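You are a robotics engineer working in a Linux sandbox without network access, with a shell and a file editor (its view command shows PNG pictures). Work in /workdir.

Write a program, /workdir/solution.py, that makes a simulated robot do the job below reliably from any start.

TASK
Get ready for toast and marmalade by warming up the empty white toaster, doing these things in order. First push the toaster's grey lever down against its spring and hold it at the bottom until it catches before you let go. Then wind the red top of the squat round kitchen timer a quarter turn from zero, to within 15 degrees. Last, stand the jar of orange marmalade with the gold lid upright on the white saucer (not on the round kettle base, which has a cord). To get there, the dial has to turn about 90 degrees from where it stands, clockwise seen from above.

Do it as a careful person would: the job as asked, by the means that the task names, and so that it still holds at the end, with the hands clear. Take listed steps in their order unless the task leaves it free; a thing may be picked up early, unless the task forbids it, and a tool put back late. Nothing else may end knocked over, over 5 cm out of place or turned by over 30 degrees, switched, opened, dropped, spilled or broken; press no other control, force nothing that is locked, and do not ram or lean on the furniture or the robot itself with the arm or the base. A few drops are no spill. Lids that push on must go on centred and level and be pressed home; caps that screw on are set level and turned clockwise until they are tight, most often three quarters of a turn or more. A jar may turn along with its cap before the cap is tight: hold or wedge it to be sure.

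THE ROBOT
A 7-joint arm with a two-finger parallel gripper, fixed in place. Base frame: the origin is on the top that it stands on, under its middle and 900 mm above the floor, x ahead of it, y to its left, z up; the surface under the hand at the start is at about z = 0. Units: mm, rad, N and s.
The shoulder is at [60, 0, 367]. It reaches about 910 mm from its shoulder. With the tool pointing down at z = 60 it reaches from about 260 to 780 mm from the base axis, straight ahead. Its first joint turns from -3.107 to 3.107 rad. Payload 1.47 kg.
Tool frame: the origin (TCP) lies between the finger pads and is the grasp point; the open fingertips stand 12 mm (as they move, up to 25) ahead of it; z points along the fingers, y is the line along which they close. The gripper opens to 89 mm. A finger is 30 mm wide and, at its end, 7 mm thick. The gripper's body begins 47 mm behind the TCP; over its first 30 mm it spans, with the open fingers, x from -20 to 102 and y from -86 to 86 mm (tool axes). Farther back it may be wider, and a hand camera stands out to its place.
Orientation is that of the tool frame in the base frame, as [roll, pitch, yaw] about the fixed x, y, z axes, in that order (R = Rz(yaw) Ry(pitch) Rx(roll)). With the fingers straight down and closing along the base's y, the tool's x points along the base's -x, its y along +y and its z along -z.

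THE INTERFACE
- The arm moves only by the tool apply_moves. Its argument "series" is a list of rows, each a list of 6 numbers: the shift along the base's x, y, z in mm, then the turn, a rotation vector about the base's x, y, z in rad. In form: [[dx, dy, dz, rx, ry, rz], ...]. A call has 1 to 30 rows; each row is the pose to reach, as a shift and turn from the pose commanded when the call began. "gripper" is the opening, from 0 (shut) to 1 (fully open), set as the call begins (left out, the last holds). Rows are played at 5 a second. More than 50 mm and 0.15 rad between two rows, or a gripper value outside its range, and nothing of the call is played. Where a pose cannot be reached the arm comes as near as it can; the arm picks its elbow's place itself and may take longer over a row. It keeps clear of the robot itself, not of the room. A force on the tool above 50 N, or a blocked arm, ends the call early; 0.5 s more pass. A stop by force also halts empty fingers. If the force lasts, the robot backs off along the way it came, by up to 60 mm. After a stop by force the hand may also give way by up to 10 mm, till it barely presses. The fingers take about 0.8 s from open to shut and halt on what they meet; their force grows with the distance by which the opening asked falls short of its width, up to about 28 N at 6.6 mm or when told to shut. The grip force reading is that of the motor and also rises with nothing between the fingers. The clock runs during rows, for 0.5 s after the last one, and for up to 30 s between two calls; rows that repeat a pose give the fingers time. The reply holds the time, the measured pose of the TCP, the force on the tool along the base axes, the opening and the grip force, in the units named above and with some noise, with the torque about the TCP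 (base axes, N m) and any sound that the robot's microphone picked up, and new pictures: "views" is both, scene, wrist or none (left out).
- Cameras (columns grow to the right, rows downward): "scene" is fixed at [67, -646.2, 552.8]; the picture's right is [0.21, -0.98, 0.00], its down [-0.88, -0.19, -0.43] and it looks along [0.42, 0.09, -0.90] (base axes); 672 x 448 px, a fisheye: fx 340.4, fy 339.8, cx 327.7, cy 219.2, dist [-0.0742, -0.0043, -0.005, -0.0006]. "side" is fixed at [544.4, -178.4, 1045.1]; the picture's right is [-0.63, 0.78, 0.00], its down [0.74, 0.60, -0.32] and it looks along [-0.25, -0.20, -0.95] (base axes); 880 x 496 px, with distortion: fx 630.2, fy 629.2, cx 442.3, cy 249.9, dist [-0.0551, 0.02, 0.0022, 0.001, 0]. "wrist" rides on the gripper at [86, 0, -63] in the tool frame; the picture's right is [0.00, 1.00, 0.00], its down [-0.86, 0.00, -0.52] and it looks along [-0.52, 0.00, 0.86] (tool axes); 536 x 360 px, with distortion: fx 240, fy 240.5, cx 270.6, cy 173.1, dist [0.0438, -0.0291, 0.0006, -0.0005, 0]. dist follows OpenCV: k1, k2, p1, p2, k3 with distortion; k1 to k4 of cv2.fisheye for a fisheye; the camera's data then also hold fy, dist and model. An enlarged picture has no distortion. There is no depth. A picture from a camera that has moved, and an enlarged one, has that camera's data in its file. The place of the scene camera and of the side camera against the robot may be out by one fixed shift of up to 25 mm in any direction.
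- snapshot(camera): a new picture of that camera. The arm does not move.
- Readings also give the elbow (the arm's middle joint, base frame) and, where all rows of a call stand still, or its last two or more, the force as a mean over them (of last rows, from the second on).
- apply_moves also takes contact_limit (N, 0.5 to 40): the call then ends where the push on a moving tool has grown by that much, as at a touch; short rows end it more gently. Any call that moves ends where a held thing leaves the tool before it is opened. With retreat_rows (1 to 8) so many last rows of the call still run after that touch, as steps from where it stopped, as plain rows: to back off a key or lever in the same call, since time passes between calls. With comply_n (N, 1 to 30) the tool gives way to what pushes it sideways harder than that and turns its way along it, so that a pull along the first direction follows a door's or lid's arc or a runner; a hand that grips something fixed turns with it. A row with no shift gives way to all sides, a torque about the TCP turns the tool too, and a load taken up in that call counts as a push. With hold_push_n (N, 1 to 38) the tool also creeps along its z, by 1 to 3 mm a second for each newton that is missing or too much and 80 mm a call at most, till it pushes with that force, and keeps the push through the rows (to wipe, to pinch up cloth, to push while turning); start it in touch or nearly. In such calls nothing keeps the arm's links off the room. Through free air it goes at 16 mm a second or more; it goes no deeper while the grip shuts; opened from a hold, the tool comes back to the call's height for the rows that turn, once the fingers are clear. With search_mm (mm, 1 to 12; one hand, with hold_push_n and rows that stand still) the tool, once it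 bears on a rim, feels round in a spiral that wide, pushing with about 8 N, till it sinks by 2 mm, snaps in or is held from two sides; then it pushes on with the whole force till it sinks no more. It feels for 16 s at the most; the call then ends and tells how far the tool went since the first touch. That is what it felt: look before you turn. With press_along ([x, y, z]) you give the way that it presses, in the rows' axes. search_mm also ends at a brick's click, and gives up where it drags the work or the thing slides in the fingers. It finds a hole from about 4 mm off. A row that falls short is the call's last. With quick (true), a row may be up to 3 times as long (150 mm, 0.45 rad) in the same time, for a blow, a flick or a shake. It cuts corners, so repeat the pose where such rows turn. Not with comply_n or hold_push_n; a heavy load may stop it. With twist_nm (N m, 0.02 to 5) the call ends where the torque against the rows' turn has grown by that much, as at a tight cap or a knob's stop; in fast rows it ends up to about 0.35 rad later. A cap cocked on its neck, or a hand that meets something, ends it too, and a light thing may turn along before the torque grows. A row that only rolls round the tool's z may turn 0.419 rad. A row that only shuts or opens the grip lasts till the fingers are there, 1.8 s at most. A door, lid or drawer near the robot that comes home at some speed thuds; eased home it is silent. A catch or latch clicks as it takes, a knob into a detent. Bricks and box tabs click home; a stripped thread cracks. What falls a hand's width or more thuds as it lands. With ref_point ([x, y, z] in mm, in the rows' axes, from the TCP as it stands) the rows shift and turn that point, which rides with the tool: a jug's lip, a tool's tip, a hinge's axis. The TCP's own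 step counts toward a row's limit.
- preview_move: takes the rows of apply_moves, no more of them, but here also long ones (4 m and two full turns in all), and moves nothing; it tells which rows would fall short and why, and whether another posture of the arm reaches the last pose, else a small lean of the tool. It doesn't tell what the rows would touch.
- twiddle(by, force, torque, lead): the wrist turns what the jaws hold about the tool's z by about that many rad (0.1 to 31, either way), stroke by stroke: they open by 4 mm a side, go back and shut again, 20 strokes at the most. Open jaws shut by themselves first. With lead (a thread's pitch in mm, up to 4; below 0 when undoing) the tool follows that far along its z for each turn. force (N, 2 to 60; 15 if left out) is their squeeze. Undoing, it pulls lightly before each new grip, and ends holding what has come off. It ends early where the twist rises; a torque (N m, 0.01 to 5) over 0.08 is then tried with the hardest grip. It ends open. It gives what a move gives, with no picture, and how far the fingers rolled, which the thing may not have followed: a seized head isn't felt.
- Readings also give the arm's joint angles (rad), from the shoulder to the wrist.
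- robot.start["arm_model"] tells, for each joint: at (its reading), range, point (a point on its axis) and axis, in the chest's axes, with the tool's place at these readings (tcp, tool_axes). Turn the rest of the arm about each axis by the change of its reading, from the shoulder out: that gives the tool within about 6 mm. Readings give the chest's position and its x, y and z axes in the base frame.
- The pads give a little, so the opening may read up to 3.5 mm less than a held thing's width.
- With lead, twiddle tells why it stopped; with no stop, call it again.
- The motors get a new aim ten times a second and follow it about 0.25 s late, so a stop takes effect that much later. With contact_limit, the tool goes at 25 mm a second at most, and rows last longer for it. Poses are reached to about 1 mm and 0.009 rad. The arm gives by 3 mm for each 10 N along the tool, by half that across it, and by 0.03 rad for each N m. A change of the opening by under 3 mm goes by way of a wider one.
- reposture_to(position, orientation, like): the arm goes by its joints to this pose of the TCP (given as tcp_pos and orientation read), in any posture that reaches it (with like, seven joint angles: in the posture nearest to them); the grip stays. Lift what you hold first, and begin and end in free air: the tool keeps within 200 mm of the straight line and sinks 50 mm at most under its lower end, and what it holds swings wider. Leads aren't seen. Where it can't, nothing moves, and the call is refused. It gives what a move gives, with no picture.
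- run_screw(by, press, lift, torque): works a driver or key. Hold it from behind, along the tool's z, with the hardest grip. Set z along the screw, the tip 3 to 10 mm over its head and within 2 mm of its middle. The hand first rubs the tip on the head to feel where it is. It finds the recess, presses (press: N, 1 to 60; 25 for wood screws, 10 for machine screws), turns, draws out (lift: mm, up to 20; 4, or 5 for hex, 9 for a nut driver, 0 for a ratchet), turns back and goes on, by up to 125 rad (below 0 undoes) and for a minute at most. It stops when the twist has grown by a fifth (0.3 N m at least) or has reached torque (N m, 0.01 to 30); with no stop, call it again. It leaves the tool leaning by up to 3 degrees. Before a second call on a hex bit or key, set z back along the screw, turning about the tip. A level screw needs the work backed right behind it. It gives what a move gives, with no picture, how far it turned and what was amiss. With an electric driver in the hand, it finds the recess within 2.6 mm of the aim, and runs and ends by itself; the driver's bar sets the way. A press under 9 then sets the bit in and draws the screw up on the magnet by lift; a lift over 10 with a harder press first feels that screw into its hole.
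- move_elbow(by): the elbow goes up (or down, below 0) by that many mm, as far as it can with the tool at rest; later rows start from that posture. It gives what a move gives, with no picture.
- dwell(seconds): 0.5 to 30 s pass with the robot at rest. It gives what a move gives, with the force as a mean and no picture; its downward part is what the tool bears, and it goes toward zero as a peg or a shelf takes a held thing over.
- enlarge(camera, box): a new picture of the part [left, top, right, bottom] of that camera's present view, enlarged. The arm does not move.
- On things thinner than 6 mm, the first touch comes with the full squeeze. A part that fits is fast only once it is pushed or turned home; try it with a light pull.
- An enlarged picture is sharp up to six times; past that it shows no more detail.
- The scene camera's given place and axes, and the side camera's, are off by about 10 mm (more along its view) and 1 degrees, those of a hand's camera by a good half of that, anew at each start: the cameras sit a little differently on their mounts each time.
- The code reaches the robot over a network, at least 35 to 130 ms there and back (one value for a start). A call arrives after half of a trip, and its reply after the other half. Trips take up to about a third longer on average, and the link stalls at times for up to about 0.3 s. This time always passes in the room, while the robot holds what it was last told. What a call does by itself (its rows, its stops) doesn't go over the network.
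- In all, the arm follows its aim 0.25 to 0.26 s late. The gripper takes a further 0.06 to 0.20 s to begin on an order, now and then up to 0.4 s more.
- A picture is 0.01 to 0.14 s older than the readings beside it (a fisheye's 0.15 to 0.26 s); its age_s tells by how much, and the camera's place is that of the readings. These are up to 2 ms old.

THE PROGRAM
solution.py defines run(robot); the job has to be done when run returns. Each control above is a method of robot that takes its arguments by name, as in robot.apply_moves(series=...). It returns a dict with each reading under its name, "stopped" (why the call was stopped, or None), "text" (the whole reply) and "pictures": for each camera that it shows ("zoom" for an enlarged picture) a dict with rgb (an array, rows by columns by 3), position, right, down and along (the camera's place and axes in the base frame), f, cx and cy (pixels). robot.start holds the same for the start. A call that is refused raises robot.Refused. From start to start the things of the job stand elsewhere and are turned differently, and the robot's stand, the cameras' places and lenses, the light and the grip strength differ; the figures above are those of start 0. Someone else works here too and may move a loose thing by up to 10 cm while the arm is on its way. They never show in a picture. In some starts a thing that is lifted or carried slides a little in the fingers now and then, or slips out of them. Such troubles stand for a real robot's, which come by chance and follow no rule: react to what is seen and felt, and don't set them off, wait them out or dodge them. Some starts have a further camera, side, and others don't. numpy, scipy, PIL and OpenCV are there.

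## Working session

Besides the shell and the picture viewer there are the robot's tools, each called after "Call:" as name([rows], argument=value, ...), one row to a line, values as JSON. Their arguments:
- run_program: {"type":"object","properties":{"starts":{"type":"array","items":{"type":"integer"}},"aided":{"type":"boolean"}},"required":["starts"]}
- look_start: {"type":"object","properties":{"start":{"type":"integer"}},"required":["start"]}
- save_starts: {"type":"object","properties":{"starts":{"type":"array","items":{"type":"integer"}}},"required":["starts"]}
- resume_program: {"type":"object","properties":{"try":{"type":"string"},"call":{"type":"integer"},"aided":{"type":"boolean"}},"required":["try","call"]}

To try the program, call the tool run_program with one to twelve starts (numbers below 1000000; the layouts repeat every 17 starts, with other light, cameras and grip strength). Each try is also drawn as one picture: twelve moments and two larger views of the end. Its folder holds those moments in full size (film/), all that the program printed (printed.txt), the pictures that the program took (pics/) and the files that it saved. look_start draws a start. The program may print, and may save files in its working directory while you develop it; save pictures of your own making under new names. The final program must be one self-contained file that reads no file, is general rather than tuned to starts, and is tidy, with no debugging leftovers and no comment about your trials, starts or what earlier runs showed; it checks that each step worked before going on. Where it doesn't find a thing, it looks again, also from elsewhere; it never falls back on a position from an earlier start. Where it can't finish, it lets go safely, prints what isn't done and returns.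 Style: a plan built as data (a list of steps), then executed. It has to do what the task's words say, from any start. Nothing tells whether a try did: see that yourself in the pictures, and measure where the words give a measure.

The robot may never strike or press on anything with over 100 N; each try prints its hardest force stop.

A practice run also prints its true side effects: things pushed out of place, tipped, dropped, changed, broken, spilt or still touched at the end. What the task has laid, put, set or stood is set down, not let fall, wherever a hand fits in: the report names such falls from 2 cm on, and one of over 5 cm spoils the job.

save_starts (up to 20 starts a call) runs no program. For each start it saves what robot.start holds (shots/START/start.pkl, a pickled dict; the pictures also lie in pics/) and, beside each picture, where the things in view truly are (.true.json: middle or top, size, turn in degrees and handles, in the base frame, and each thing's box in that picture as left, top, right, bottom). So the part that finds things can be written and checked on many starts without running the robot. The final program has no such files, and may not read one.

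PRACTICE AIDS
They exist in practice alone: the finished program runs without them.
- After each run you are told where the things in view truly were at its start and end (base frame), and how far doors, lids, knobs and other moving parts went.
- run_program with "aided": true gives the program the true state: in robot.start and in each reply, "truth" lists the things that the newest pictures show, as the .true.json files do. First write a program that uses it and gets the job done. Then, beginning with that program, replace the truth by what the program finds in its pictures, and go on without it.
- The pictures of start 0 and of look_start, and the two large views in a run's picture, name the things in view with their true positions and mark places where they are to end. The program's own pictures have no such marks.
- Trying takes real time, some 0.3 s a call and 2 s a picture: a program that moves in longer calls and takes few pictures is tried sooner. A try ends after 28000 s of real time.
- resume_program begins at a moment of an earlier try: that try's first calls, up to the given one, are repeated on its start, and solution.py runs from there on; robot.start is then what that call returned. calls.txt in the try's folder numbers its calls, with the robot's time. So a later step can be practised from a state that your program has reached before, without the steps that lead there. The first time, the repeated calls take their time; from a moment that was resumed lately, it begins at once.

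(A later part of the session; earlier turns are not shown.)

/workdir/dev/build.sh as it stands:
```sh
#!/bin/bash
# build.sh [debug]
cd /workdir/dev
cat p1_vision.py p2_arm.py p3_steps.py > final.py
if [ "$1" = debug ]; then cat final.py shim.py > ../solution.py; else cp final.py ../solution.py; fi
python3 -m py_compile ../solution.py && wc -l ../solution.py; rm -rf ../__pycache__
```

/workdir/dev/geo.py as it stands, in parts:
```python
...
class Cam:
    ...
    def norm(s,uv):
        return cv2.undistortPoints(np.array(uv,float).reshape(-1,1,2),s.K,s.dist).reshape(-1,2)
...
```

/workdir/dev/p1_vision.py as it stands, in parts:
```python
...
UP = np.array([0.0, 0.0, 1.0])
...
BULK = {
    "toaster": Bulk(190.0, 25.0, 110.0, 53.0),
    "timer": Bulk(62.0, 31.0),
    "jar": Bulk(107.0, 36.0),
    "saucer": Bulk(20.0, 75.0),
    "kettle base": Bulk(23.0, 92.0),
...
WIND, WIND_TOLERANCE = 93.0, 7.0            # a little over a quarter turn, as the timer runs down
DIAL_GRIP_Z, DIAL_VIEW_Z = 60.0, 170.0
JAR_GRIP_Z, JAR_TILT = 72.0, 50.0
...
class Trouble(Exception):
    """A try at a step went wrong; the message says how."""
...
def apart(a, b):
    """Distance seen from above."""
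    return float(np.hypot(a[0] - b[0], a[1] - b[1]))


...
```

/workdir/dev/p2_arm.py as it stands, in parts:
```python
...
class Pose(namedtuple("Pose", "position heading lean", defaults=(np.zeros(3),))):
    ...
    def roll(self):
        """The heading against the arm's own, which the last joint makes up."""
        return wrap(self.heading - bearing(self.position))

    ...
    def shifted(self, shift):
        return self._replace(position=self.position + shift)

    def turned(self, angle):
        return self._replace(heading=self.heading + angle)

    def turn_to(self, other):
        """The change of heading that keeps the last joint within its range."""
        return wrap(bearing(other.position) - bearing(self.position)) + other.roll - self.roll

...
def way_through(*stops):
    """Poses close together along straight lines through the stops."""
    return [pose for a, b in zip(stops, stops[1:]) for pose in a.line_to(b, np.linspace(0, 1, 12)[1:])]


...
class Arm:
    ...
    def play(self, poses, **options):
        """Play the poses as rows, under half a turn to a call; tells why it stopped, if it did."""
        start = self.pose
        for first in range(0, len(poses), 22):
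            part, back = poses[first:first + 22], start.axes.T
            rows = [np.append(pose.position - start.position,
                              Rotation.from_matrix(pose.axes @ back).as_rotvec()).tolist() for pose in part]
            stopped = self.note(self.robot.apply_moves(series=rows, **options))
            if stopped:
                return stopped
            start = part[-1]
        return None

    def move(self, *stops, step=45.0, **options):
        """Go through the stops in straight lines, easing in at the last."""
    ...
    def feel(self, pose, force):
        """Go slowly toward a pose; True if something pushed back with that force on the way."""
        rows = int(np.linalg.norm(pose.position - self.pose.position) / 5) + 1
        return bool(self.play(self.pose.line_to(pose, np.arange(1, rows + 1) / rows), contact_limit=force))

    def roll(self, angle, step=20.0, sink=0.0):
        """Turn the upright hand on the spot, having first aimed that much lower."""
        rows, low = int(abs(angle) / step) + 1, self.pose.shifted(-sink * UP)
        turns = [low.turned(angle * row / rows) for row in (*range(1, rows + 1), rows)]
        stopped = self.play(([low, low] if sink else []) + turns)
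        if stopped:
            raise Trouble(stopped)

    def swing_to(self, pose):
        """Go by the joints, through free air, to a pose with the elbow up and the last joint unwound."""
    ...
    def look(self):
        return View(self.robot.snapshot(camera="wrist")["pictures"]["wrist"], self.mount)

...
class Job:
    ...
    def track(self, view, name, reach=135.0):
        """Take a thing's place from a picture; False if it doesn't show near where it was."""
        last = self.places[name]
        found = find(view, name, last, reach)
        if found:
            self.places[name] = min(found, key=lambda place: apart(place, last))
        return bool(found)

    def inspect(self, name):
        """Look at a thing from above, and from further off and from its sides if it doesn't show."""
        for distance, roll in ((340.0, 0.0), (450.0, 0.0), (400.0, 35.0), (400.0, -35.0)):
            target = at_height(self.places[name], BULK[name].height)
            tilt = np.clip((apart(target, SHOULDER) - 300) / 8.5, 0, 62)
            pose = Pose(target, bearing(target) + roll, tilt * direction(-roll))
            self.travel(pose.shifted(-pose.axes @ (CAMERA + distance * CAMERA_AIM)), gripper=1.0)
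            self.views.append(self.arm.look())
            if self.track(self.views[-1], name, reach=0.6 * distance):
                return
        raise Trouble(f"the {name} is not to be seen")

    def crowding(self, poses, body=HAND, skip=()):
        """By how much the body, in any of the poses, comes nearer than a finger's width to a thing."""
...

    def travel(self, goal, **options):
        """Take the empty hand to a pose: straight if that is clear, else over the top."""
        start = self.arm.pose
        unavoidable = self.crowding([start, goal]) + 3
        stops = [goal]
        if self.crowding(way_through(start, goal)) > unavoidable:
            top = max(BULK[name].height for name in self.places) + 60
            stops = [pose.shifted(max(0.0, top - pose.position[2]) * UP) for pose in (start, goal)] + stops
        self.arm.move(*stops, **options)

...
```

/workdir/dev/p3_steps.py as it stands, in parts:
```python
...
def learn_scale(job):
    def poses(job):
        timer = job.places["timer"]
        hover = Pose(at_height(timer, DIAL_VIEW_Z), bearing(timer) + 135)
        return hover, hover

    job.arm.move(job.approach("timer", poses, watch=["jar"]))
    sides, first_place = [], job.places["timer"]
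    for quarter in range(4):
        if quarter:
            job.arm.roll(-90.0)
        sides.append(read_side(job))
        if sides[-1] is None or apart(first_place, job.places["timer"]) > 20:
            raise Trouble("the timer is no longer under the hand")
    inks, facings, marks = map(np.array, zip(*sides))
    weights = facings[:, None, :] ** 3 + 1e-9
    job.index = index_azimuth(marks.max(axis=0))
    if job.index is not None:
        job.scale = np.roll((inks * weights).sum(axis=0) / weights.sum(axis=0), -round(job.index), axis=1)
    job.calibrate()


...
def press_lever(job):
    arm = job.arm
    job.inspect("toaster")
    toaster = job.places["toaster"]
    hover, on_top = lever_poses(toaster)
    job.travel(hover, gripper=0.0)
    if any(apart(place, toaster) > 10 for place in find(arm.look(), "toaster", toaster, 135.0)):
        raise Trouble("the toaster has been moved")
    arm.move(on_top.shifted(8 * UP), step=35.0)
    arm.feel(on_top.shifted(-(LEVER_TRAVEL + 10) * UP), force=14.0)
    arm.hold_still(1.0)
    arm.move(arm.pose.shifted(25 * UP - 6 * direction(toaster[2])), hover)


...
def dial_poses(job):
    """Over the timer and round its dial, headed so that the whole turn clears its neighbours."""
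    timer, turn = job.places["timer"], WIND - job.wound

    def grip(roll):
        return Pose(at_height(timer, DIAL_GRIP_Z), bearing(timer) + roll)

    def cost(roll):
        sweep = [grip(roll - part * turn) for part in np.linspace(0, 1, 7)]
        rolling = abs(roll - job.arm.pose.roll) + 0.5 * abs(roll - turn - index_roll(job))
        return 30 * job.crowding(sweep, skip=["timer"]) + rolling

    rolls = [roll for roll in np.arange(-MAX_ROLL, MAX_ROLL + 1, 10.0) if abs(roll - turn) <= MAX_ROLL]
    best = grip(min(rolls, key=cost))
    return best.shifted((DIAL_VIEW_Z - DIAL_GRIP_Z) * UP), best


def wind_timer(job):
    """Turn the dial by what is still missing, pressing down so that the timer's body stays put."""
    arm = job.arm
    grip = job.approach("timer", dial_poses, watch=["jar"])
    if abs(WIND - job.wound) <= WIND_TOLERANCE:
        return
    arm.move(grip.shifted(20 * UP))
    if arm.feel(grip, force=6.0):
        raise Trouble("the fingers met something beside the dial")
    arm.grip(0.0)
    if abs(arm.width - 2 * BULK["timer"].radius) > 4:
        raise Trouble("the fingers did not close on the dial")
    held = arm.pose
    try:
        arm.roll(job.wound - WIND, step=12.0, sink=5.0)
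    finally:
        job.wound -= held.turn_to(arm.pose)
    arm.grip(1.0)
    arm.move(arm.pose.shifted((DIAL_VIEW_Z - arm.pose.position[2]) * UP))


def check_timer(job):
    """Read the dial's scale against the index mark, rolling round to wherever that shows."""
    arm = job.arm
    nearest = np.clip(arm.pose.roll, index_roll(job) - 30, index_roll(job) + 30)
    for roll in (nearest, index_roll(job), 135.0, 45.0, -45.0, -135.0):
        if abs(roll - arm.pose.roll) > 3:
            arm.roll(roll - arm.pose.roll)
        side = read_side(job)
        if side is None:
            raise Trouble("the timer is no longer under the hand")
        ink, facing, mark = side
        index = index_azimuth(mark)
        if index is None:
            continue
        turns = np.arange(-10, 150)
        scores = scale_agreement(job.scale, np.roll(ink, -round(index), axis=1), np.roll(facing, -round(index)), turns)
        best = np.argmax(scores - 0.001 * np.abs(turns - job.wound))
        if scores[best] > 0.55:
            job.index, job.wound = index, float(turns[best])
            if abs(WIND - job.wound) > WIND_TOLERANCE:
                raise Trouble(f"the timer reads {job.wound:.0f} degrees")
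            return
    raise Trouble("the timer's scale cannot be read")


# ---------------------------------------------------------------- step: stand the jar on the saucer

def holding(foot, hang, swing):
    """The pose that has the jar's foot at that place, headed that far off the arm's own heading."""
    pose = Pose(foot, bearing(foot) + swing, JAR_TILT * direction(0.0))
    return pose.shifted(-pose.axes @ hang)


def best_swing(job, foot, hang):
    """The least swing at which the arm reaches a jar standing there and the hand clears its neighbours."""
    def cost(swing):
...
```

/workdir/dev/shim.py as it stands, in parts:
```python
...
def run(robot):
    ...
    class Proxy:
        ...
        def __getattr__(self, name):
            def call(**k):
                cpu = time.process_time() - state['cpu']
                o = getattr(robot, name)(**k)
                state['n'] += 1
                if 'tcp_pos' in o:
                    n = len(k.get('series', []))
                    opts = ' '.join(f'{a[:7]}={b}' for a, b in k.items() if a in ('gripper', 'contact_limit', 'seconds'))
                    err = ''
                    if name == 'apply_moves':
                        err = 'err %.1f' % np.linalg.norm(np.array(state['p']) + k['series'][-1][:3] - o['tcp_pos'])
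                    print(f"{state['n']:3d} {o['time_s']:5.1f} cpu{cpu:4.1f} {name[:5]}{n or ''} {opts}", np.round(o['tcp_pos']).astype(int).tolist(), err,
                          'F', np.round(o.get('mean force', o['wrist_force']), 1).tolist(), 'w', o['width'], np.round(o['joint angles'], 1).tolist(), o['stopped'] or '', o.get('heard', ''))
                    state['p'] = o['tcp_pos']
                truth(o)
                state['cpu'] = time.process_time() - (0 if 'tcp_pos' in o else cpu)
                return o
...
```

Call:
run_program(starts=[0], aided=true)

```text
start 0: the program ran to its end; ended at 95 s after 70 calls; force stops 0; side effects: none; picture: runs/006_start0/film.png
truly, at the start (base frame, mm): toaster lever middle [666.0, -393.0, 120.0], slid to -0.0 (shut 0.0, open 58.0); dial middle [279.0, -235.0, 48.0], turned to 0.0 degrees (shut 0.0, open 355.0); orange marmalade jar middle [283.0, -456.0, 52.0], turned -156.0 degrees; saucer middle [561.0, -588.0, 10.0], turned 45.0 degrees; lid middle [283.0, -455.0, 100.0], turned -156.0 degrees; drink bottle cap middle [349.0, -26.0, 195.0], turned -93.0 degrees; kitchen timer middle [279.0, -235.0, 17.0], turned 43.0 degrees
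truly, at the end (base frame, mm): toaster lever middle [666.0, -393.0, 120.0], slid to -0.0 (shut 0.0, open 58.0); dial middle [279.0, -235.0, 48.0], turned to 0.0 degrees (shut 0.0, open 355.0); orange marmalade jar middle [283.0, -456.0, 52.0], turned -156.0 degrees; saucer middle [561.0, -588.0, 10.0], turned 45.0 degrees; browning dial middle [572.0, -387.0, 52.0], turned to 0.0 degrees (shut 0.0, open 270.0); toaster cancel button middle [590.0, -446.0, 52.0], slid to -0.0 (shut 0.0, open 4.0); toaster middle [707.0, -382.0, 89.0], turned -75.0 degrees; kettle base middle [469.0, -359.0, 12.0], turned -83.0 degrees; lid middle [283.0, -455.0, 100.0], turned -156.0 degrees; kettle cord middle [653.0, -167.0, 96.0]; toaster cord middle [815.0, -291.0, 161.0]; toaster plug middle [774.0, -172.0, 358.0], turned -45.0 degrees; kettle plug middle [730.0, -128.0, 358.0], turned -45.0 degrees; kitchen timer middle [279.0, -235.0, 17.0], turned 43.0 degrees; thyme jar lid middle [507.0, -34.0, 130.0], turned -53.0 degrees; oregano jar lid middle [487.0, -48.0, 78.0], turned -53.0 degrees
truly, parts that move: toaster lever slides from 0 (shut) to 58 (open) mm: -0 at the start, -0 to -0 on the way, -0 at the end; dial turns from 0 (shut) to 355 (open) degrees: 0 at the start, 0 to 0 on the way, 0 at the end; browning dial turns from 0 (shut) to 270 (open) degrees: 0 at the start, 0 to 0 on the way, 0 at the end; toaster cancel button slides from 0 (shut) to 4 (open) mm: -0 at the start, -0 to -0 on the way, -0 at the end
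 F [-0.1, -0.1, 0.1] w 0.0 [-3.1, -1.4, 1.6, 1.8, 2.0, 1.8, -0.4]  
 49  69.7 cpu 0.0 apply5  [530, -418, 240] err 30.4 F [0.0, -0.1, -0.2] w 0.0 [-3.1, -1.3, 1.5, 1.8, 2.0, 1.8, -0.4]  
      slit_showing 0.0
Trying to push the toaster's lever down until it catches: the lever has not stayed down
 51  72.9 cpu 0.0 apply13 gripper=1.0 [601, -314, 398] err 0.3 F [0.0, -0.2, 0.1] w 88.8 [-2.5, -1.7, 1.2, 2.1, 2.2, 1.4, -0.8]  
      see toaster [713.3, -379.2, 14.8] [-0.3, 1.1]
 53  75.7 cpu 0.0 apply13 gripper=0.0 [519, -424, 271] err 14.5 F [-0.9, 0.4, -0.5] w 0.0 [-3.1, -1.2, 1.6, 1.8, 1.8, 1.7, -0.4]  
 55  76.7 cpu 0.0 apply6  [528, -421, 255] err 81.0 F [1.1, 0.4, 0.0] w 0.0 [-3.1, -1.3, 1.5, 1.8, 1.9, 1.8, -0.4]  
 56  78.1 cpu 0.0 apply22 contact=14.0 [531, -419, 241] err 95.1 F [-0.5, 0.2, -0.5] w 0.0 [-3.1, -1.4, 1.5, 1.8, 2.0, 1.8, -0.4]  
 57  80.0 cpu 0.0 apply9 contact=14.0 [537, -417, 212] err 15.7 F [0.3, -0.2, 0.1] w 0.0 [-3.1, -1.5, 1.5, 1.8, 2.1, 1.8, -0.3]  
 58  81.5 cpu 0.0 dwell seconds=1.0 [538, -417, 212]  F [0.3, 0.0, 0.0] w 0.0 [-3.1, -1.5, 1.5, 1.8, 2.1, 1.8, -0.3]  
 59  82.5 cpu 0.0 apply5  [532, -417, 238] err 33.9 F [0.8, 0.3, 0.2] w 0.0 [-3.1, -1.3, 1.6, 1.8, 1.9, 1.7, -0.4]  
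      slit_showing 0.0
Trying to push the toaster's lever down until it catches: the lever has not stayed down
 61  85.7 cpu 0.0 apply13 gripper=1.0 [601, -314, 398] err 0.8 F [-0.6, -0.2, -0.2] w 88.8 [-2.4, -1.6, 1.2, 2.1, 2.1, 1.3, -0.9]  
      see toaster [713.3, -379.0, 14.9] [-0.3, 1.3]
 63  88.7 cpu 0.0 apply14 gripper=0.0 [520, -423, 271] err 14.8 F [0.8, 0.7, 0.3] w 0.1 [-3.1, -1.2, 1.6, 1.8, 1.8, 1.7, -0.4]  
 65  89.5 cpu 0.0 apply6  [524, -422, 264] err 90.2 F [0.7, -0.2, -0.8] w 0.1 [-3.1, -1.3, 1.5, 1.8, 1.9, 1.8, -0.4]  
 66  91.3 cpu 0.0 apply22 contact=14.0 [529, -420, 240] err 84.7 F [-0.3, 0.1, -0.4] w 0.1 [-3.1, -1.3, 1.6, 1.8, 1.9, 1.7, -0.4]  
 67  92.8 cpu 0.0 apply11 contact=14.0 [535, -418, 221] err 34.6 F [0.1, -0.2, -0.8] w 0.1 [-3.1, -1.4, 1.6, 1.8, 2.0, 1.7, -0.4]  
 68  94.4 cpu 0.0 dwell seconds=1.0 [535, -418, 221]  F [0.2, 0.2, -0.1] w 0.1 [-3.1, -1.4, 1.6, 1.8, 2.0, 1.7, -0.4]  
 69  95.3 cpu 0.0 apply5  [530, -418, 247] err 26.6 F [0.4, -0.2, 0.1] w 0.1 [-3.1, -1.3, 1.6, 1.8, 1.9, 1.7, -0.4]  
      slit_showing 0.0
Trying to push the toaster's lever down until it catches: the lever has not stayed down
Not done: push the toaster's lever down until it catches; wind the timer a quarter turn; stand the jar on the saucer.
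```

```bash
cd /workdir; cut -c1-220 runs/006_start0/printed.txt | head -80
```

```text
  1   6.1 cpu 2.9 repos  [350, -331, 400]  F [-0.4, 0.0, 0.9] w 88.8 [-1.0, -0.5, 0.1, 2.5, 0.1, 0.6, -0.1]  
  3   8.9 cpu 1.0 repos  [442, -352, 390]  F [-0.6, 0.5, -0.6] w 88.8 [-0.2, -0.2, -0.4, 2.6, 0.5, -0.4, -0.5]  
  5  12.4 cpu 0.9 repos  [308, -351, 360]  F [0.2, 0.1, 0.9] w 88.8 [-0.9, -0.2, -0.1, 2.2, 0.2, 1.1, -1.5]  
  7  17.4 cpu 1.0 repos  [324, -301, 360]  F [0.2, -0.6, -0.1] w 88.8 [-0.8, -0.3, 0.1, 2.3, -0.2, 1.1, 1.5]  
  9  22.2 cpu 1.0 apply16 gripper=1.0 [607, -312, 396] err 0.6 F [-0.1, -0.7, -0.1] w 88.8 [-0.8, 0.1, 0.2, 2.2, -0.7, -0.1, 0.6]  
      see toaster [704.9, -372.3, 14.9] [-8.7, 8.0]
 11  24.7 cpu 0.0 apply9 gripper=1.0 [475, -479, 223] err 0.6 F [0.4, -0.4, -0.6] w 88.8 [-0.3, 0.7, -0.7, 2.2, -0.5, -0.7, 0.7]  
      see saucer [555.3, -578.5, 0.0] [-5.7, 9.5]
 13  27.5 cpu 0.0 apply8 gripper=1.0 [280, -441, 353] err 1.2 F [-0.5, 0.2, -0.5] w 88.8 [-1.7, -0.2, 0.5, 2.3, 0.2, 0.6, -0.2]  
      see jar [280.1, -446.7, 0.0] [-2.9, 9.3]
      mount [ 0.8 -7.2  6.6] [ 0.34  0.19 -0.04] {'timer': [281.0, -228.0, 0.0], 'jar': [280.0, -447.0, 0.0], 'saucer': [555.0, -579.0, 0.0], 'kettle base': [470.0, -354.0, 0.0], 'bottle': [354.0, -16.0, 0.0], 'toaster':
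Done: find the toaster, the timer, the jar and the saucer.
 15  32.9 cpu 0.7 apply22 gripper=1.0 [282, -229, 168] err 1.7 F [0.4, 0.1, 0.4] w 88.8 [-1.2, -0.2, 0.4, 2.8, 0.1, 0.6, -2.5]  
 16  33.6 cpu 0.0 apply1 gripper=1.0 [282, -229, 169] err 0.2 F [0.0, -0.4, -0.2] w 88.8 [-1.2, -0.2, 0.4, 2.8, 0.1, 0.6, -2.5]  
      see jar MISSED 
      see timer [278.2, -235.2, 0.0] [-0.8, -0.2]
 18  35.1 cpu 0.0 apply4  [277, -236, 170] err 1.1 F [-0.9, -0.1, 0.6] w 88.8 [-1.2, -0.2, 0.4, 2.8, 0.1, 0.6, -2.5]  
      see timer [278.0, -234.8, 0.0] [-1.0, 0.2]
      see timer [278.4, -235.2, 0.0] [-0.6, -0.2]
 21  36.9 cpu 0.0 apply6  [278, -235, 170] err 0.7 F [0.2, 0.1, -0.6] w 88.8 [-1.4, -0.2, 0.6, 2.8, 0.3, 0.6, -1.0]  
      see timer [278.2, -234.6, 0.0] [-0.8, 0.4]
      see timer [277.8, -234.9, 0.0] [-1.2, 0.1]
 24  38.8 cpu 0.0 apply6  [278, -235, 170] err 0.3 F [0.3, -0.6, -0.2] w 88.8 [-1.7, -0.3, 0.9, 2.8, 0.4, 0.6, 0.5]  
      see timer [278.5, -235.0, 0.0] [-0.5, 0.0]
      see timer [278.3, -234.7, 0.0] [-0.7, 0.3]
 27  40.6 cpu 0.0 apply6  [278, -236, 171] err 0.7 F [0.6, -0.4, 0.1] w 88.8 [-1.9, -0.4, 1.2, 2.7, 0.7, 0.7, 1.8]  
      see timer [278.6, -235.0, 0.0] [-0.4, 0.0]
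      see timer [278.8, -234.9, 0.0] [-0.2, 0.1]
      index_azimuth (313.71889127846396, 0.21)
      mount [ 0.9 -7.4  6.6] [ 0.35  0.18 -0.04] {'timer': [279.0, -235.0, 0.0], 'jar': [280.0, -447.0, 0.0], 'saucer': [555.0, -579.0, 0.0], 'kettle base': [470.0, -354.0, 0.0], 'bottle': [354.0, -16.0, 0.0], 'toaster':
Done: learn the timer's scale at zero.
 30  46.5 cpu 1.2 apply22 gripper=1.0 [593, -308, 399] err 1.0 F [-0.2, 0.5, -0.5] w 88.8 [-2.9, -0.1, 2.4, 2.2, 0.1, -0.0, -0.0]  
 31  47.4 cpu 0.0 apply2 gripper=1.0 [596, -309, 400] err 0.9 F [-1.1, -0.7, -0.3] w 88.8 [-3.0, -0.1, 2.6, 2.2, 0.3, -0.1, -0.2]  
      see toaster [713.2, -379.3, 14.9] [-0.4, 1.0]
 33  50.3 cpu 0.0 apply13 gripper=0.0 [519, -423, 272] err 15.9 F [0.6, 0.0, 0.0] w 0.3 [-3.1, -1.2, 1.6, 1.8, 1.8, 1.7, -0.4]  
 35  51.1 cpu 0.0 apply6  [523, -421, 265] err 91.8 F [-0.3, 0.4, -0.5] w 0.3 [-3.1, -1.3, 1.5, 1.8, 1.9, 1.8, -0.4]  
 36  52.6 cpu 0.0 apply22 contact=14.0 [528, -419, 246] err 90.0 F [0.0, 0.8, -0.4] w 0.3 [-3.1, -1.3, 1.5, 1.8, 2.0, 1.8, -0.4]  
 37  54.4 cpu 0.0 apply11 contact=14.0 [534, -418, 222] err 30.5 F [-0.3, 0.0, -0.3] w 0.3 [-3.1, -1.4, 1.5, 1.8, 2.0, 1.8, -0.4]  
 38  55.9 cpu 0.0 dwell seconds=1.0 [534, -418, 222]  F [0.0, 0.1, -0.1] w 0.3 [-3.1, -1.4, 1.5, 1.8, 2.0, 1.8, -0.4]  
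 39  56.9 cpu 0.0 apply5  [528, -419, 247] err 24.5 F [0.2, -0.2, -0.6] w 0.3 [-3.1, -1.3, 1.6, 1.8, 1.9, 1.8, -0.4]  
      slit_showing 0.0
Trying to push the toaster's lever down until it catches: the lever has not stayed down
 41  60.0 cpu 0.0 apply13 gripper=1.0 [602, -314, 397] err 1.5 F [0.1, -0.3, 0.2] w 89.0 [-2.4, -1.6, 1.2, 2.1, 2.1, 1.3, -0.9]  
      see toaster [713.1, -379.1, 14.8] [-0.5, 1.2]
 43  62.9 cpu 0.0 apply13 gripper=0.0 [518, -423, 272] err 15.3 F [0.5, -0.6, -0.4] w 0.0 [-3.1, -1.2, 1.6, 1.8, 1.8, 1.7, -0.4]  
 45  63.7 cpu 0.0 apply6  [524, -422, 262] err 89.4 F [0.2, 0.7, -0.4] w 0.0 [-3.1, -1.2, 1.6, 1.8, 1.8, 1.7, -0.4]  
 46  65.5 cpu 0.0 apply22 contact=14.0 [528, -420, 239] err 84.0 F [-0.1, 0.4, 0.2] w 0.0 [-3.1, -1.3, 1.6, 1.8, 1.9, 1.7, -0.4]  
 47  67.2 cpu 0.0 apply11 contact=14.0 [534, -418, 215] err 30.2 F [-0.4, -0.7, 0.2] w 0.0 [-3.1, -1.4, 1.6, 1.8, 2.0, 1.8, -0.4]  
 48  68.8 cpu 0.0 dwell seconds=1.0 [534, -418, 215]  F [-0.1, -0.1, 0.1] w 0.0 [-3.1, -1.4, 1.6, 1.8, 2.0, 1.8, -0.4]  
 49  69.7 cpu 0.0 apply5  [530, -418, 240] err 30.4 F [0.0, -0.1, -0.2] w 0.0 [-3.1, -1.3, 1.5, 1.8, 2.0, 1.8, -0.4]  
      slit_showing 0.0
Trying to push the toaster's lever down until it catches: the lever has not stayed down
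 51  72.9 cpu 0.0 apply13 gripper=1.0 [601, -314, 398] err 0.3 F [0.0, -0.2, 0.1] w 88.8 [-2.5, -1.7, 1.2, 2.1, 2.2, 1.4, -0.8]  
      see toaster [713.3, -379.2, 14.8] [-0.3, 1.1]
 53  75.7 cpu 0.0 apply13 gripper=0.0 [519, -424, 271] err 14.5 F [-0.9, 0.4, -0.5] w 0.0 [-3.1, -1.2, 1.6, 1.8, 1.8, 1.7, -0.4]  
 55  76.7 cpu 0.0 apply6  [528, -421, 255] err 81.0 F [1.1, 0.4, 0.0] w 0.0 [-3.1, -1.3, 1.5, 1.8, 1.9, 1.8, -0.4]  
 56  78.1 cpu 0.0 apply22 contact=14.0 [531, -419, 241] err 95.1 F [-0.5, 0.2, -0.5] w 0.0 [-3.1, -1.4, 1.5, 1.8, 2.0, 1.8, -0.4]  
 57  80.0 cpu 0.0 apply9 contact=14.0 [537, -417, 212] err 15.7 F [0.3, -0.2, 0.1] w 0.0 [-3.1, -1.5, 1.5, 1.8, 2.1, 1.8, -0.3]  
 58  81.5 cpu 0.0 dwell seconds=1.0 [538, -417, 212]  F [0.3, 0.0, 0.0] w 0.0 [-3.1, -1.5, 1.5, 1.8, 2.1, 1.8, -0.3]  
 59  82.5 cpu 0.0 apply5  [532, -417, 238] err 33.9 F [0.8, 0.3, 0.2] w 0.0 [-3.1, -1.3, 1.6, 1.8, 1.9, 1.7, -0.4]  
      slit_showing 0.0
Trying to push the toaster's lever down until it catches: the lever has not stayed down
 61  85.7 cpu 0.0 apply13 gripper=1.0 [601, -314, 398] err 0.8 F [-0.6, -0.2, -0.2] w 88.8 [-2.4, -1.6, 1.2, 2.1, 2.1, 1.3, -0.9]  
      see toaster [713.3, -379.0, 14.9] [-0.3, 1.3]
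 63  88.7 cpu 0.0 apply14 gripper=0.0 [520, -423, 271] err 14.8 F [0.8, 0.7, 0.3] w 0.1 [-3.1, -1.2, 1.6, 1.8, 1.8, 1.7, -0.4]  
 65  89.5 cpu 0.0 apply6  [524, -422, 264] err 90.2 F [0.7, -0.2, -0.8] w 0.1 [-3.1, -1.3, 1.5, 1.8, 1.9, 1.8, -0.4]  
 66  91.3 cpu 0.0 apply22 contact=14.0 [529, -420, 240] err 84.7 F [-0.3, 0.1, -0.4] w 0.1 [-3.1, -1.3, 1.6, 1.8, 1.9, 1.7, -0.4]  
 67  92.8 cpu 0.0 apply11 contact=14.0 [535, -418, 221] err 34.6 F [0.1, -0.2, -0.8] w 0.1 [-3.1, -1.4, 1.6, 1.8, 2.0, 1.7, -0.4]  
 68  94.4 cpu 0.0 dwell seconds=1.0 [535, -418, 221]  F [0.2, 0.2, -0.1] w 0.1 [-3.1, -1.4, 1.6, 1.8, 2.0, 1.7, -0.4]  
 69  95.3 cpu 0.0 apply5  [530, -418, 247] err 26.6 F [0.4, -0.2, 0.1] w 0.1 [-3.1, -1.3, 1.6, 1.8, 1.9, 1.7, -0.4]  
      slit_showing 0.0
Trying to push the toaster's lever down until it catches: the lever has not stayed down
Not done: push the toaster's lever down until it catches; wind the timer a quarter turn; stand the jar on the saucer.
```

```bash
cd /workdir/dev; python3 - <<'E'
s=open('p2_arm.py').read()
s=s.replace('''            if stopped:
                return stopped
            start = part[-1]
''','''            if stopped:
                return stopped
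            start = part[-1]
            if np.linalg.norm(self.pose.position - start.position) > 10 or abs(self.pose.turn_to(start)) > 6:
                raise Trouble("the arm fell short of its aim")
''')
s=s.replace('''    def turned(self, angle):''','''    def at_least(self, z):
        return self.shifted(max(0.0, z - self.position[2]) * UP)

    def turned(self, angle):''')
s=s.replace("CAMERA_AIM)), gripper=1.0)","CAMERA_AIM)))")
a=s.index('    def travel(self')
s=s[:a]+'''    def travel(self, goal):
        """Take the empty hand to a pose in free air, over the top of the things if any is near the way."""
        arm = self.arm
        start, end = arm.pose.at_least(DIAL_VIEW_Z), goal
        if self.crowding(way_through(start, end)) > self.crowding([start, end]) + 3:
            top = max(BULK[name].height for name in self.places) + 75
            start, end = start.at_least(top), end.at_least(top)
        if start.position[2] > arm.pose.position[2] + 10:
            arm.move(start)
        arm.swing_to(end)
        if end.position[2] > goal.position[2] + 1:
            arm.move(goal)

    def unmoved(self, before, name, watch):
        """Look whether a thing, and those to watch, are still where they were; search for it if it is gone."""
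        view = self.arm.look()
        for other in watch:
            self.track(view, other)
        if not self.track(view, name):
            self.inspect(name)
            return False
        return all(apart(before[each], self.places[each]) < 20 for each in (name, *watch))

    def approach(self, name, choose_poses, watch):
        """Come close to a thing with open fingers, looking at it from high up and again from there.
        Gives the pose in which to take hold of it."""
        for _ in range(4):
            before = dict(self.places)
            close, grip = choose_poses(self)
            self.travel(close.at_least(TRAVEL_Z))
            if self.unmoved(before, name, watch):
                self.arm.move(close.shifted(self.places[name] - before[name]), gripper=1.0)
                if self.unmoved(before, name, watch):
                    return grip.shifted(self.places[name] - before[name])
        raise Trouble(f"the {name} is never where it was last seen")
'''
open('p2_arm.py','w').write(s)
s=open('p1_vision.py').read()
s=s.replace("DIAL_GRIP_Z, DIAL_VIEW_Z = 60.0, 170.0","TRAVEL_Z = 195.0\nDIAL_GRIP_Z, DIAL_CLOSE_Z, DIAL_VIEW_Z = 60.0, 94.0, 175.0")
open('p1_vision.py','w').write(s)
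s=open('p3_steps.py').read()
s=s.replace('''    job.arm.move(job.approach("timer", poses, watch=["jar"]))
''','''    job.approach("timer", poses, watch=["jar"])
''')
s=s.replace('''    job.travel(hover, gripper=0.0)
''','''    arm.grip(0.0)
    job.travel(hover)
''')
s=s.replace("return best.shifted((DIAL_VIEW_Z - DIAL_GRIP_Z) * UP), best","return best.at_least(DIAL_CLOSE_Z), best")
a=s.index('    if abs(WIND - job.wound) <= WIND_TOLERANCE:\n        return'); b=s.index('def check_timer')
s=s[:a]+'''    if abs(WIND - job.wound) > WIND_TOLERANCE:
        if arm.feel(grip, force=6.0):
            raise Trouble("the fingers met something beside the dial")
        arm.grip(0.0)
        if abs(arm.width - 2 * BULK["timer"].radius) > 4:
            raise Trouble("the fingers did not close on the dial")
        held = arm.pose
        try:
            arm.roll(job.wound - WIND, step=12.0, sink=5.0)
        finally:
            job.wound -= held.turn_to(arm.pose)
        arm.grip(1.0)
    arm.move(arm.pose.at_least(DIAL_VIEW_Z))


'''+s[b:]
open('p3_steps.py','w').write(s)
s=open('shim.py').read()
s=s.replace("""                    state['p'] = o['tcp_pos']
""","""                    state['p'] = o['tcp_pos']
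                    if err and float(err[4:]) > 8 and not o['stopped']: print(o['text'][:400])
""")
open('shim.py','w').write(s)
E
./build.sh debug
```

```text
1113 ../solution.py
```

Call:
run_program(starts=[0], aided=true)

```text
start 0: the program ran to its end; ended at 97 s after 79 calls; force stops 0; side effects: none; picture: runs/007_start0/film.png
truly, at the start (base frame, mm): toaster lever middle [666.0, -393.0, 120.0], slid to -0.0 (shut 0.0, open 58.0); dial middle [279.0, -235.0, 48.0], turned to 0.0 degrees (shut 0.0, open 355.0); orange marmalade jar middle [283.0, -456.0, 52.0], turned -156.0 degrees; saucer middle [561.0, -588.0, 10.0], turned 45.0 degrees; lid middle [283.0, -455.0, 100.0], turned -156.0 degrees; drink bottle cap middle [349.0, -26.0, 195.0], turned -93.0 degrees; kitchen timer middle [279.0, -235.0, 17.0], turned 43.0 degrees
truly, at the end (base frame, mm): toaster lever middle [666.0, -393.0, 62.0], slid to 57.7 (shut 0.0, open 58.0); dial middle [279.0, -236.0, 48.0], turned to 89.4 degrees (shut 0.0, open 355.0); orange marmalade jar middle [561.0, -587.0, 57.0], turned -118.0 degrees; saucer middle [561.0, -588.0, 10.0], turned 45.0 degrees; lid middle [561.0, -587.0, 105.0], turned -118.0 degrees; browning dial middle [572.0, -387.0, 52.0], turned to 0.0 degrees (shut 0.0, open 270.0); toaster middle [707.0, -382.0, 89.0], turned -75.0 degrees; kettle base middle [469.0, -359.0, 12.0], turned -83.0 degrees; toaster cord middle [815.0, -291.0, 161.0]; kettle cord middle [653.0, -167.0, 96.0]; kitchen timer middle [279.0, -236.0, 17.0], turned 43.0 degrees
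truly, parts that move: toaster lever slides from 0 (shut) to 58 (open) mm: -0 at the start, -0 to 57.9 on the way, 57.7 at the end; dial turns from 0 (shut) to 355 (open) degrees: 0 at the start, 0 to 92.9 on the way, 89.4 at the end; browning dial turns from 0 (shut) to 270 (open) degrees: 0 at the start, 0 to 0 on the way, 0 at the end; toaster cancel button slides from 0 (shut) to 4 (open) mm: -0 at the start, -0 to -0 on the way, -0 at the end
]
      see saucer [560.6, -587.8, 0.0] [-0.4, 0.2]
 63  80.8 cpu 0.0 apply1 gripper=1.0 [437, -526, 93] err 0.0 F [-0.1, -0.0, -0.2] w 88.6 [-1.0, 0.9, 0.0, 2.0, 0.0, -0.7, -0.0]  
 64  82.3 cpu 0.0 apply5  [414, -495, 200] err 1.4 F [-0.4, -0.2, 0.6] w 88.6 [-1.0, 0.5, 0.0, 2.3, 0.0, -0.5, -0.0]  
      best_swing 0.0
 65  83.1 cpu 0.0 repos  [408, -486, 196]  F [-0.6, 0.7, -0.2] w 88.6 [-1.0, 0.5, 0.0, 2.3, 0.0, -0.6, -0.0]  
      see timer MISSED 
      see saucer [560.6, -587.3, 0.0] [-0.4, 0.7]
      see jar [426.7, -508.4, 0.0] [-0.3, 0.6]
 67  84.6 cpu 0.0 apply4 gripper=1.0 [408, -482, 146] err 0.8 F [0.1, 0.0, 0.1] w 88.6 [-0.9, 0.6, 0.0, 2.3, 0.0, -0.7, -0.0]  
      see timer MISSED 
      see saucer [560.1, -587.2, 0.0] [-0.9, 0.8]
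      see jar [426.7, -508.3, 0.0] [-0.3, 0.7]
 69  86.4 cpu 0.0 apply6  [423, -504, 72] err 1.0 F [-0.4, -0.2, -1.4] w 88.6 [-0.9, 0.9, -0.0, 2.1, 0.0, -0.8, 0.0]  
 70  88.1 cpu 0.0 apply1 gripper=0.0 [423, -504, 72] err 0.3 F [0.2, 0.0, 0.5] w 70.8 [-0.9, 0.9, -0.0, 2.1, 0.0, -0.8, 0.0]  
      find_held_jar [426.0, -508.2, -0.4]
      see saucer [560.0, -587.3, 0.0] [-1.0, 0.7]
      best_swing 0.0
 72  89.6 cpu 0.1 apply4  [422, -503, 112] err 0.8 F [-0.4, 0.3, -1.8] w 70.8 [-0.9, 0.8, -0.0, 2.2, 0.0, -0.7, 0.0]  
      true: orange marmalade jar [426.0, -509.0, 52.0] -> [426.0, -508.0, 91.0] yaw -124.0 -124.0 tilt 0
      find_held_jar [425.7, -508.2, 39.3]
      see saucer [560.3, -587.4, 0.0] [-0.7, 0.6]
 74  91.6 cpu 0.0 apply7  [557, -583, 113] err 1.2 F [-0.2, 0.1, -1.0] w 70.8 [-0.9, 1.1, -0.0, 1.5, 0.0, -0.3, -0.0]  
      true: orange marmalade jar [426.0, -508.0, 91.0] -> [561.0, -588.0, 92.0] yaw -124.0 -119.0 tilt 0
 75  94.1 cpu 0.0 apply10 contact=3.0 [557, -582, 77] err 10.7 F [-1.2, 0.3, 0.3] w 70.8 [-0.9, 1.2, -0.0, 1.5, 0.0, -0.4, -0.0] stopped in row 10: the force on the tool changed by as much as was asked; the commanded pose now lies on the row's line, as far along as the tool got 
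      true: orange marmalade jar [561.0, -588.0, 92.0] -> [561.0, -588.0, 57.0] yaw -119.0 -119.0 tilt 0
      find_held_jar [560.5, -586.9, 5.0]
      see saucer MISSED 
 77  95.3 cpu 0.0 apply1 gripper=1.0 [557, -583, 77] err 0.1 F [0.0, 0.1, 0.1] w 88.6 [-0.9, 1.2, 0.0, 1.5, 0.0, -0.4, -0.0]  
 78  97.1 cpu 0.0 apply6  [529, -550, 201] err 0.9 F [-0.2, 0.1, 0.2] w 88.6 [-0.9, 0.7, 0.0, 1.8, 0.0, -0.3, -0.0]  
      see saucer MISSED 
      find_held_jar [561.0, -587.0, 0.1]
Done: stand the jar on the saucer.
```

```bash
cd /workdir; cut -c1-260 runs/007_start0/printed.txt | tail -n +12 | head -100
```

```text
Done: find the toaster, the timer, the jar and the saucer.
 15  27.7 cpu 0.8 repos  [281, -228, 195]  F [0.4, 0.1, 0.4] w 88.8 [-0.3, -0.3, -0.5, 2.8, -0.3, 0.7, -2.2]  
      see jar [279.6, -447.4, 0.0] [-3.4, 8.6]
      see timer [277.5, -234.2, 0.0] [-1.5, 0.8]
 17  29.1 cpu 0.0 apply4 gripper=1.0 [278, -235, 175] err 1.1 F [-0.5, 0.5, -0.5] w 88.8 [-0.3, -0.2, -0.6, 2.8, -0.2, 0.6, -2.2]  
      see jar MISSED 
      see timer [277.5, -234.5, 0.0] [-1.5, 0.5]
      see timer [277.5, -234.6, 0.0] [-1.5, 0.4]
      see timer [277.8, -234.9, 0.0] [-1.2, 0.1]
 21  31.1 cpu 0.0 apply6  [278, -234, 175] err 1.0 F [0.5, 0.2, 0.6] w 88.8 [-0.5, -0.2, -0.3, 2.8, -0.1, 0.6, -0.7]  
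      see timer [279.0, -234.4, 0.0] [-0.0, 0.6]
      see timer [278.7, -234.7, 0.0] [-0.3, 0.3]
 24  33.0 cpu 0.0 apply6  [278, -234, 175] err 0.2 F [-0.2, -0.5, 0.5] w 88.8 [-0.7, -0.2, -0.1, 2.8, -0.1, 0.6, 0.8]  
      see timer [278.9, -235.6, 0.0] [-0.1, -0.6]
      see timer [278.5, -235.3, 0.0] [-0.5, -0.3]
 27  34.8 cpu 0.0 apply6  [278, -234, 175] err 0.1 F [-0.2, -0.3, 0.5] w 88.8 [-0.9, -0.2, 0.1, 2.8, 0.0, 0.6, 2.3]  
      see timer [277.7, -235.4, 0.0] [-1.3, -0.4]
      see timer [278.0, -235.4, 0.0] [-1.0, -0.4]
      index_azimuth (313.7088717637413, 0.22)
      mount [ 0.3 -7.7  6.9] [ 0.33  0.19 -0.01] {'timer': [278.0, -235.0, 0.0], 'jar': [280.0, -447.0, 0.0], 'saucer': [555.0, -579.0, 0.0], 'kettle base': [468.0, -354.0, 0.0], 'bottle': [354.0, -16.0, 0.0], 'toaster': [704.0, -372.0, 15.0]}
Done: learn the timer's scale at zero.
 30  39.2 cpu 1.3 repos  [596, -310, 401]  F [-0.4, 0.0, -0.6] w 88.8 [-0.6, 0.1, 0.1, 2.2, 0.0, -0.1, -0.0]  
      see toaster [713.6, -378.9, 14.8] [0.0, 1.4]
 32  41.2 cpu 0.0 apply1 gripper=0.0 [596, -310, 401] err 0.4 F [0.2, 0.1, 0.0] w 0.0 [-0.6, 0.1, 0.1, 2.2, 0.0, -0.1, -0.0]  
 33  42.8 cpu 0.0 repos  [513, -432, 261]  F [-0.6, -0.3, -0.5] w 0.0 [-1.3, 0.5, 0.4, 1.8, 0.7, 0.7, -0.1]  
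 35  44.5 cpu 0.0 apply5  [556, -420, 179] err 0.5 F [-0.1, 0.1, 0.0] w 0.0 [-1.2, 0.7, 0.4, 1.7, 0.7, 0.6, -0.2]  
 36  48.6 cpu 0.0 apply16 contact=14.0 [557, -421, 111] err 8.1 F [-1.5, 1.3, 3.9] w 0.0 [-1.2, 0.8, 0.4, 1.7, 0.7, 0.5, -0.3] stopped in row 16: the force on the tool changed by as much as was asked; the commanded pose now lies on the row's line, as far along
      true: toaster lever 57.9
 37  50.1 cpu 0.0 dwell seconds=1.0 [557, -421, 111]  F [-1.3, 0.8, 3.5] w 0.0 [-1.2, 0.8, 0.4, 1.7, 0.7, 0.5, -0.3]  
 38  52.1 cpu 0.0 apply7  [514, -431, 260] err 1.4 F [-0.3, 0.0, -0.8] w 0.0 [-1.3, 0.5, 0.4, 1.8, 0.7, 0.8, -0.1]  
      slit_showing 1.0
Done: push the toaster's lever down until it catches.
 40  54.1 cpu 0.0 repos  [278, -235, 195]  F [-0.1, 0.8, -0.1] w 0.0 [-0.9, -0.3, 0.1, 2.7, 0.0, 0.7, 0.5]  
      see jar MISSED 
      see timer [278.9, -235.4, 0.0] [-0.1, -0.4]
 42  55.7 cpu 0.0 apply5 gripper=1.0 [279, -236, 94] err 0.4 F [0.6, 0.3, -0.5] w 89.1 [-0.9, 0.1, 0.1, 2.8, -0.0, 0.3, 0.5]  
      see jar MISSED 
      see timer [278.9, -235.0, 0.0] [-0.1, 0.0]
 44  57.7 cpu 0.0 apply7 contact=6.0 [279, -235, 60] err 0.4 F [0.4, 0.1, -0.9] w 89.1 [-0.9, 0.3, 0.0, 2.8, -0.1, 0.1, 0.6]  
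 45  59.4 cpu 0.0 apply1 gripper=0.0 [279, -235, 60] err 0.2 F [0.0, 0.2, 0.3] w 61.4 [-0.9, 0.3, 0.0, 2.8, -0.1, 0.1, 0.6]  
 46  62.1 cpu 0.0 apply11  [280, -236, 60] err 5.2 F [-1.6, 3.6, 16.1] w 61.4 [-0.5, 0.3, -0.2, 2.7, 0.4, 0.1, 1.8]  
      true: dial 92.9
 47  64.1 cpu 0.0 apply1 gripper=1.0 [280, -235, 60] err 0.2 F [0.2, -0.1, 0.3] w 88.8 [-0.5, 0.3, -0.2, 2.7, 0.4, 0.1, 1.8]  
 48  65.6 cpu 0.0 apply5  [279, -236, 170] err 5.2 F [-0.5, 0.7, -0.3] w 88.8 [-0.3, -0.2, -0.5, 2.8, -0.2, 0.6, 2.3]  
 49  67.4 cpu 0.0 apply6  [279, -235, 170] err 0.7 F [0.7, -0.2, -0.3] w 88.8 [-0.1, -0.2, -0.7, 2.8, -0.3, 0.6, 0.7]  
      see timer [278.5, -235.2, 0.0] [-0.5, 0.8]
      see timer [278.1, -235.0, 0.0] [-0.9, 1.0]
      index_azimuth (313.28949349524504, 0.29)
      scale_agreement (92, 0.89, 0.63)
Done: wind the timer a quarter turn.
      best_swing 0.0
 52  69.8 cpu 0.1 repos  [265, -419, 195]  F [-0.2, 0.1, 0.2] w 88.8 [-1.1, 0.3, -0.0, 2.8, -0.0, -0.8, 0.0]  
      see timer MISSED 
      see saucer [557.1, -586.5, 0.0] [-3.9, 1.5]
      see jar [282.7, -456.0, 0.0] [-0.3, 0.0]
 54  71.3 cpu 0.0 apply4 gripper=1.0 [268, -427, 147] err 0.4 F [-0.1, -0.3, -0.3] w 88.8 [-1.1, 0.5, -0.0, 2.7, -0.0, -1.0, 0.0]  
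      see timer MISSED 
      see saucer [556.7, -586.0, 0.0] [-4.3, 2.0]
      see jar [282.9, -456.0, 0.0] [-0.1, -0.0]
 56  73.1 cpu 0.0 apply6  [280, -450, 72] err 0.5 F [0.2, -0.1, -0.3] w 88.8 [-1.1, 0.8, -0.0, 2.5, -0.0, -1.1, 0.0]  
 57  74.8 cpu 0.0 apply1 gripper=0.0 [280, -450, 72] err 0.2 F [0.0, 0.2, 0.1] w 71.5 [-1.1, 0.8, -0.0, 2.5, -0.0, -1.1, 0.0]  
      find_held_jar [284.0, -455.2, -2.4]
      see saucer MISSED 
      best_swing 0.0
 59  77.5 cpu 0.1 apply10  [436, -526, 114] err 0.3 F [0.5, 0.0, -1.5] w 60.2 [-1.0, 0.8, 0.0, 2.1, 0.0, -0.6, -0.0]  
      true: orange marmalade jar [283.0, -456.0, 52.0] -> [426.0, -510.0, 74.0] yaw -156.0 -122.0 tilt 2
      find_held_jar [426.8, -512.3, 20.1]
      see saucer [561.0, -587.7, 0.0] [-0.0, 0.3]
Trying to stand the jar on the saucer: the jar has slid in the fingers
 61  79.5 cpu 0.0 apply6 contact=3.0 [437, -526, 93] err 4.5 F [-1.0, 0.0, 0.2] w 60.2 [-1.0, 0.9, 0.0, 2.0, 0.0, -0.7, -0.0] stopped in row 6: the force on the tool changed by as much as was asked; the commanded pose now lies on the row's line, as far along a
      true: orange marmalade jar [426.0, -510.0, 74.0] -> [426.0, -510.0, 52.0] yaw -122.0 -122.0 tilt 2
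      find_held_jar [427.1, -512.4, -1.6]
      see saucer [560.6, -587.8, 0.0] [-0.4, 0.2]
 63  80.8 cpu 0.0 apply1 gripper=1.0 [437, -526, 93] err 0.0 F [-0.1, -0.0, -0.2] w 88.6 [-1.0, 0.9, 0.0, 2.0, 0.0, -0.7, -0.0]  
 64  82.3 cpu 0.0 apply5  [414, -495, 200] err 1.4 F [-0.4, -0.2, 0.6] w 88.6 [-1.0, 0.5, 0.0, 2.3, 0.0, -0.5, -0.0]  
      best_swing 0.0
 65  83.1 cpu 0.0 repos  [408, -486, 196]  F [-0.6, 0.7, -0.2] w 88.6 [-1.0, 0.5, 0.0, 2.3, 0.0, -0.6, -0.0]  
      see timer MISSED 
      see saucer [560.6, -587.3, 0.0] [-0.4, 0.7]
      see jar [426.7, -508.4, 0.0] [-0.3, 0.6]
 67  84.6 cpu 0.0 apply4 gripper=1.0 [408, -482, 146] err 0.8 F [0.1, 0.0, 0.1] w 88.6 [-0.9, 0.6, 0.0, 2.3, 0.0, -0.7, -0.0]  
      see timer MISSED 
      see saucer [560.1, -587.2, 0.0] [-0.9, 0.8]
      see jar [426.7, -508.3, 0.0] [-0.3, 0.7]
 69  86.4 cpu 0.0 apply6  [423, -504, 72] err 1.0 F [-0.4, -0.2, -1.4] w 88.6 [-0.9, 0.9, -0.0, 2.1, 0.0, -0.8, 0.0]  
 70  88.1 cpu 0.0 apply1 gripper=0.0 [423, -504, 72] err 0.3 F [0.2, 0.0, 0.5] w 70.8 [-0.9, 0.9, -0.0, 2.1, 0.0, -0.8, 0.0]  
      find_held_jar [426.0, -508.2, -0.4]
      see saucer [560.0, -587.3, 0.0] [-1.0, 0.7]
      best_swing 0.0
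 72  89.6 cpu 0.1 apply4  [422, -503, 112] err 0.8 F [-0.4, 0.3, -1.8] w 70.8 [-0.9, 0.8, -0.0, 2.2, 0.0, -0.7, 0.0]  
      true: orange marmalade jar [426.0, -509.0, 52.0] -> [426.0, -508.0, 91.0] yaw -124.0 -124.0 tilt 0
      find_held_jar [425.7, -508.2, 39.3]
      see saucer [560.3, -587.4, 0.0] [-0.7, 0.6]
 74  91.6 cpu 0.0 apply7  [557, -583, 113] err 1.2 F [-0.2, 0.1, -1.0] w 70.8 [-0.9, 1.1, -0.0, 1.5, 0.0, -0.3, -0.0]  
      true: orange marmalade jar [426.0, -508.0, 91.0] -> [561.0, -588.0, 92.0] yaw -124.0 -119.0 tilt 0
 75  94.1 cpu 0.0 apply10 contact=3.0 [557, -582, 77] err 10.7 F [-1.2, 0.3, 0.3] w 70.8 [-0.9, 1.2, -0.0, 1.5, 0.0, -0.4, -0.0] stopped in row 10: the force on the tool changed by as much as was asked; the commanded pose now lies on the row's line, as far alo
      true: orange marmalade jar [561.0, -588.0, 92.0] -> [561.0, -588.0, 57.0] yaw -119.0 -119.0 tilt 0
      find_held_jar [560.5, -586.9, 5.0]
      see saucer MISSED 
 77  95.3 cpu 0.0 apply1 gripper=1.0 [557, -583, 77] err 0.1 F [0.0, 0.1, 0.1] w 88.6 [-0.9, 1.2, 0.0, 1.5, 0.0, -0.4, -0.0]  
```

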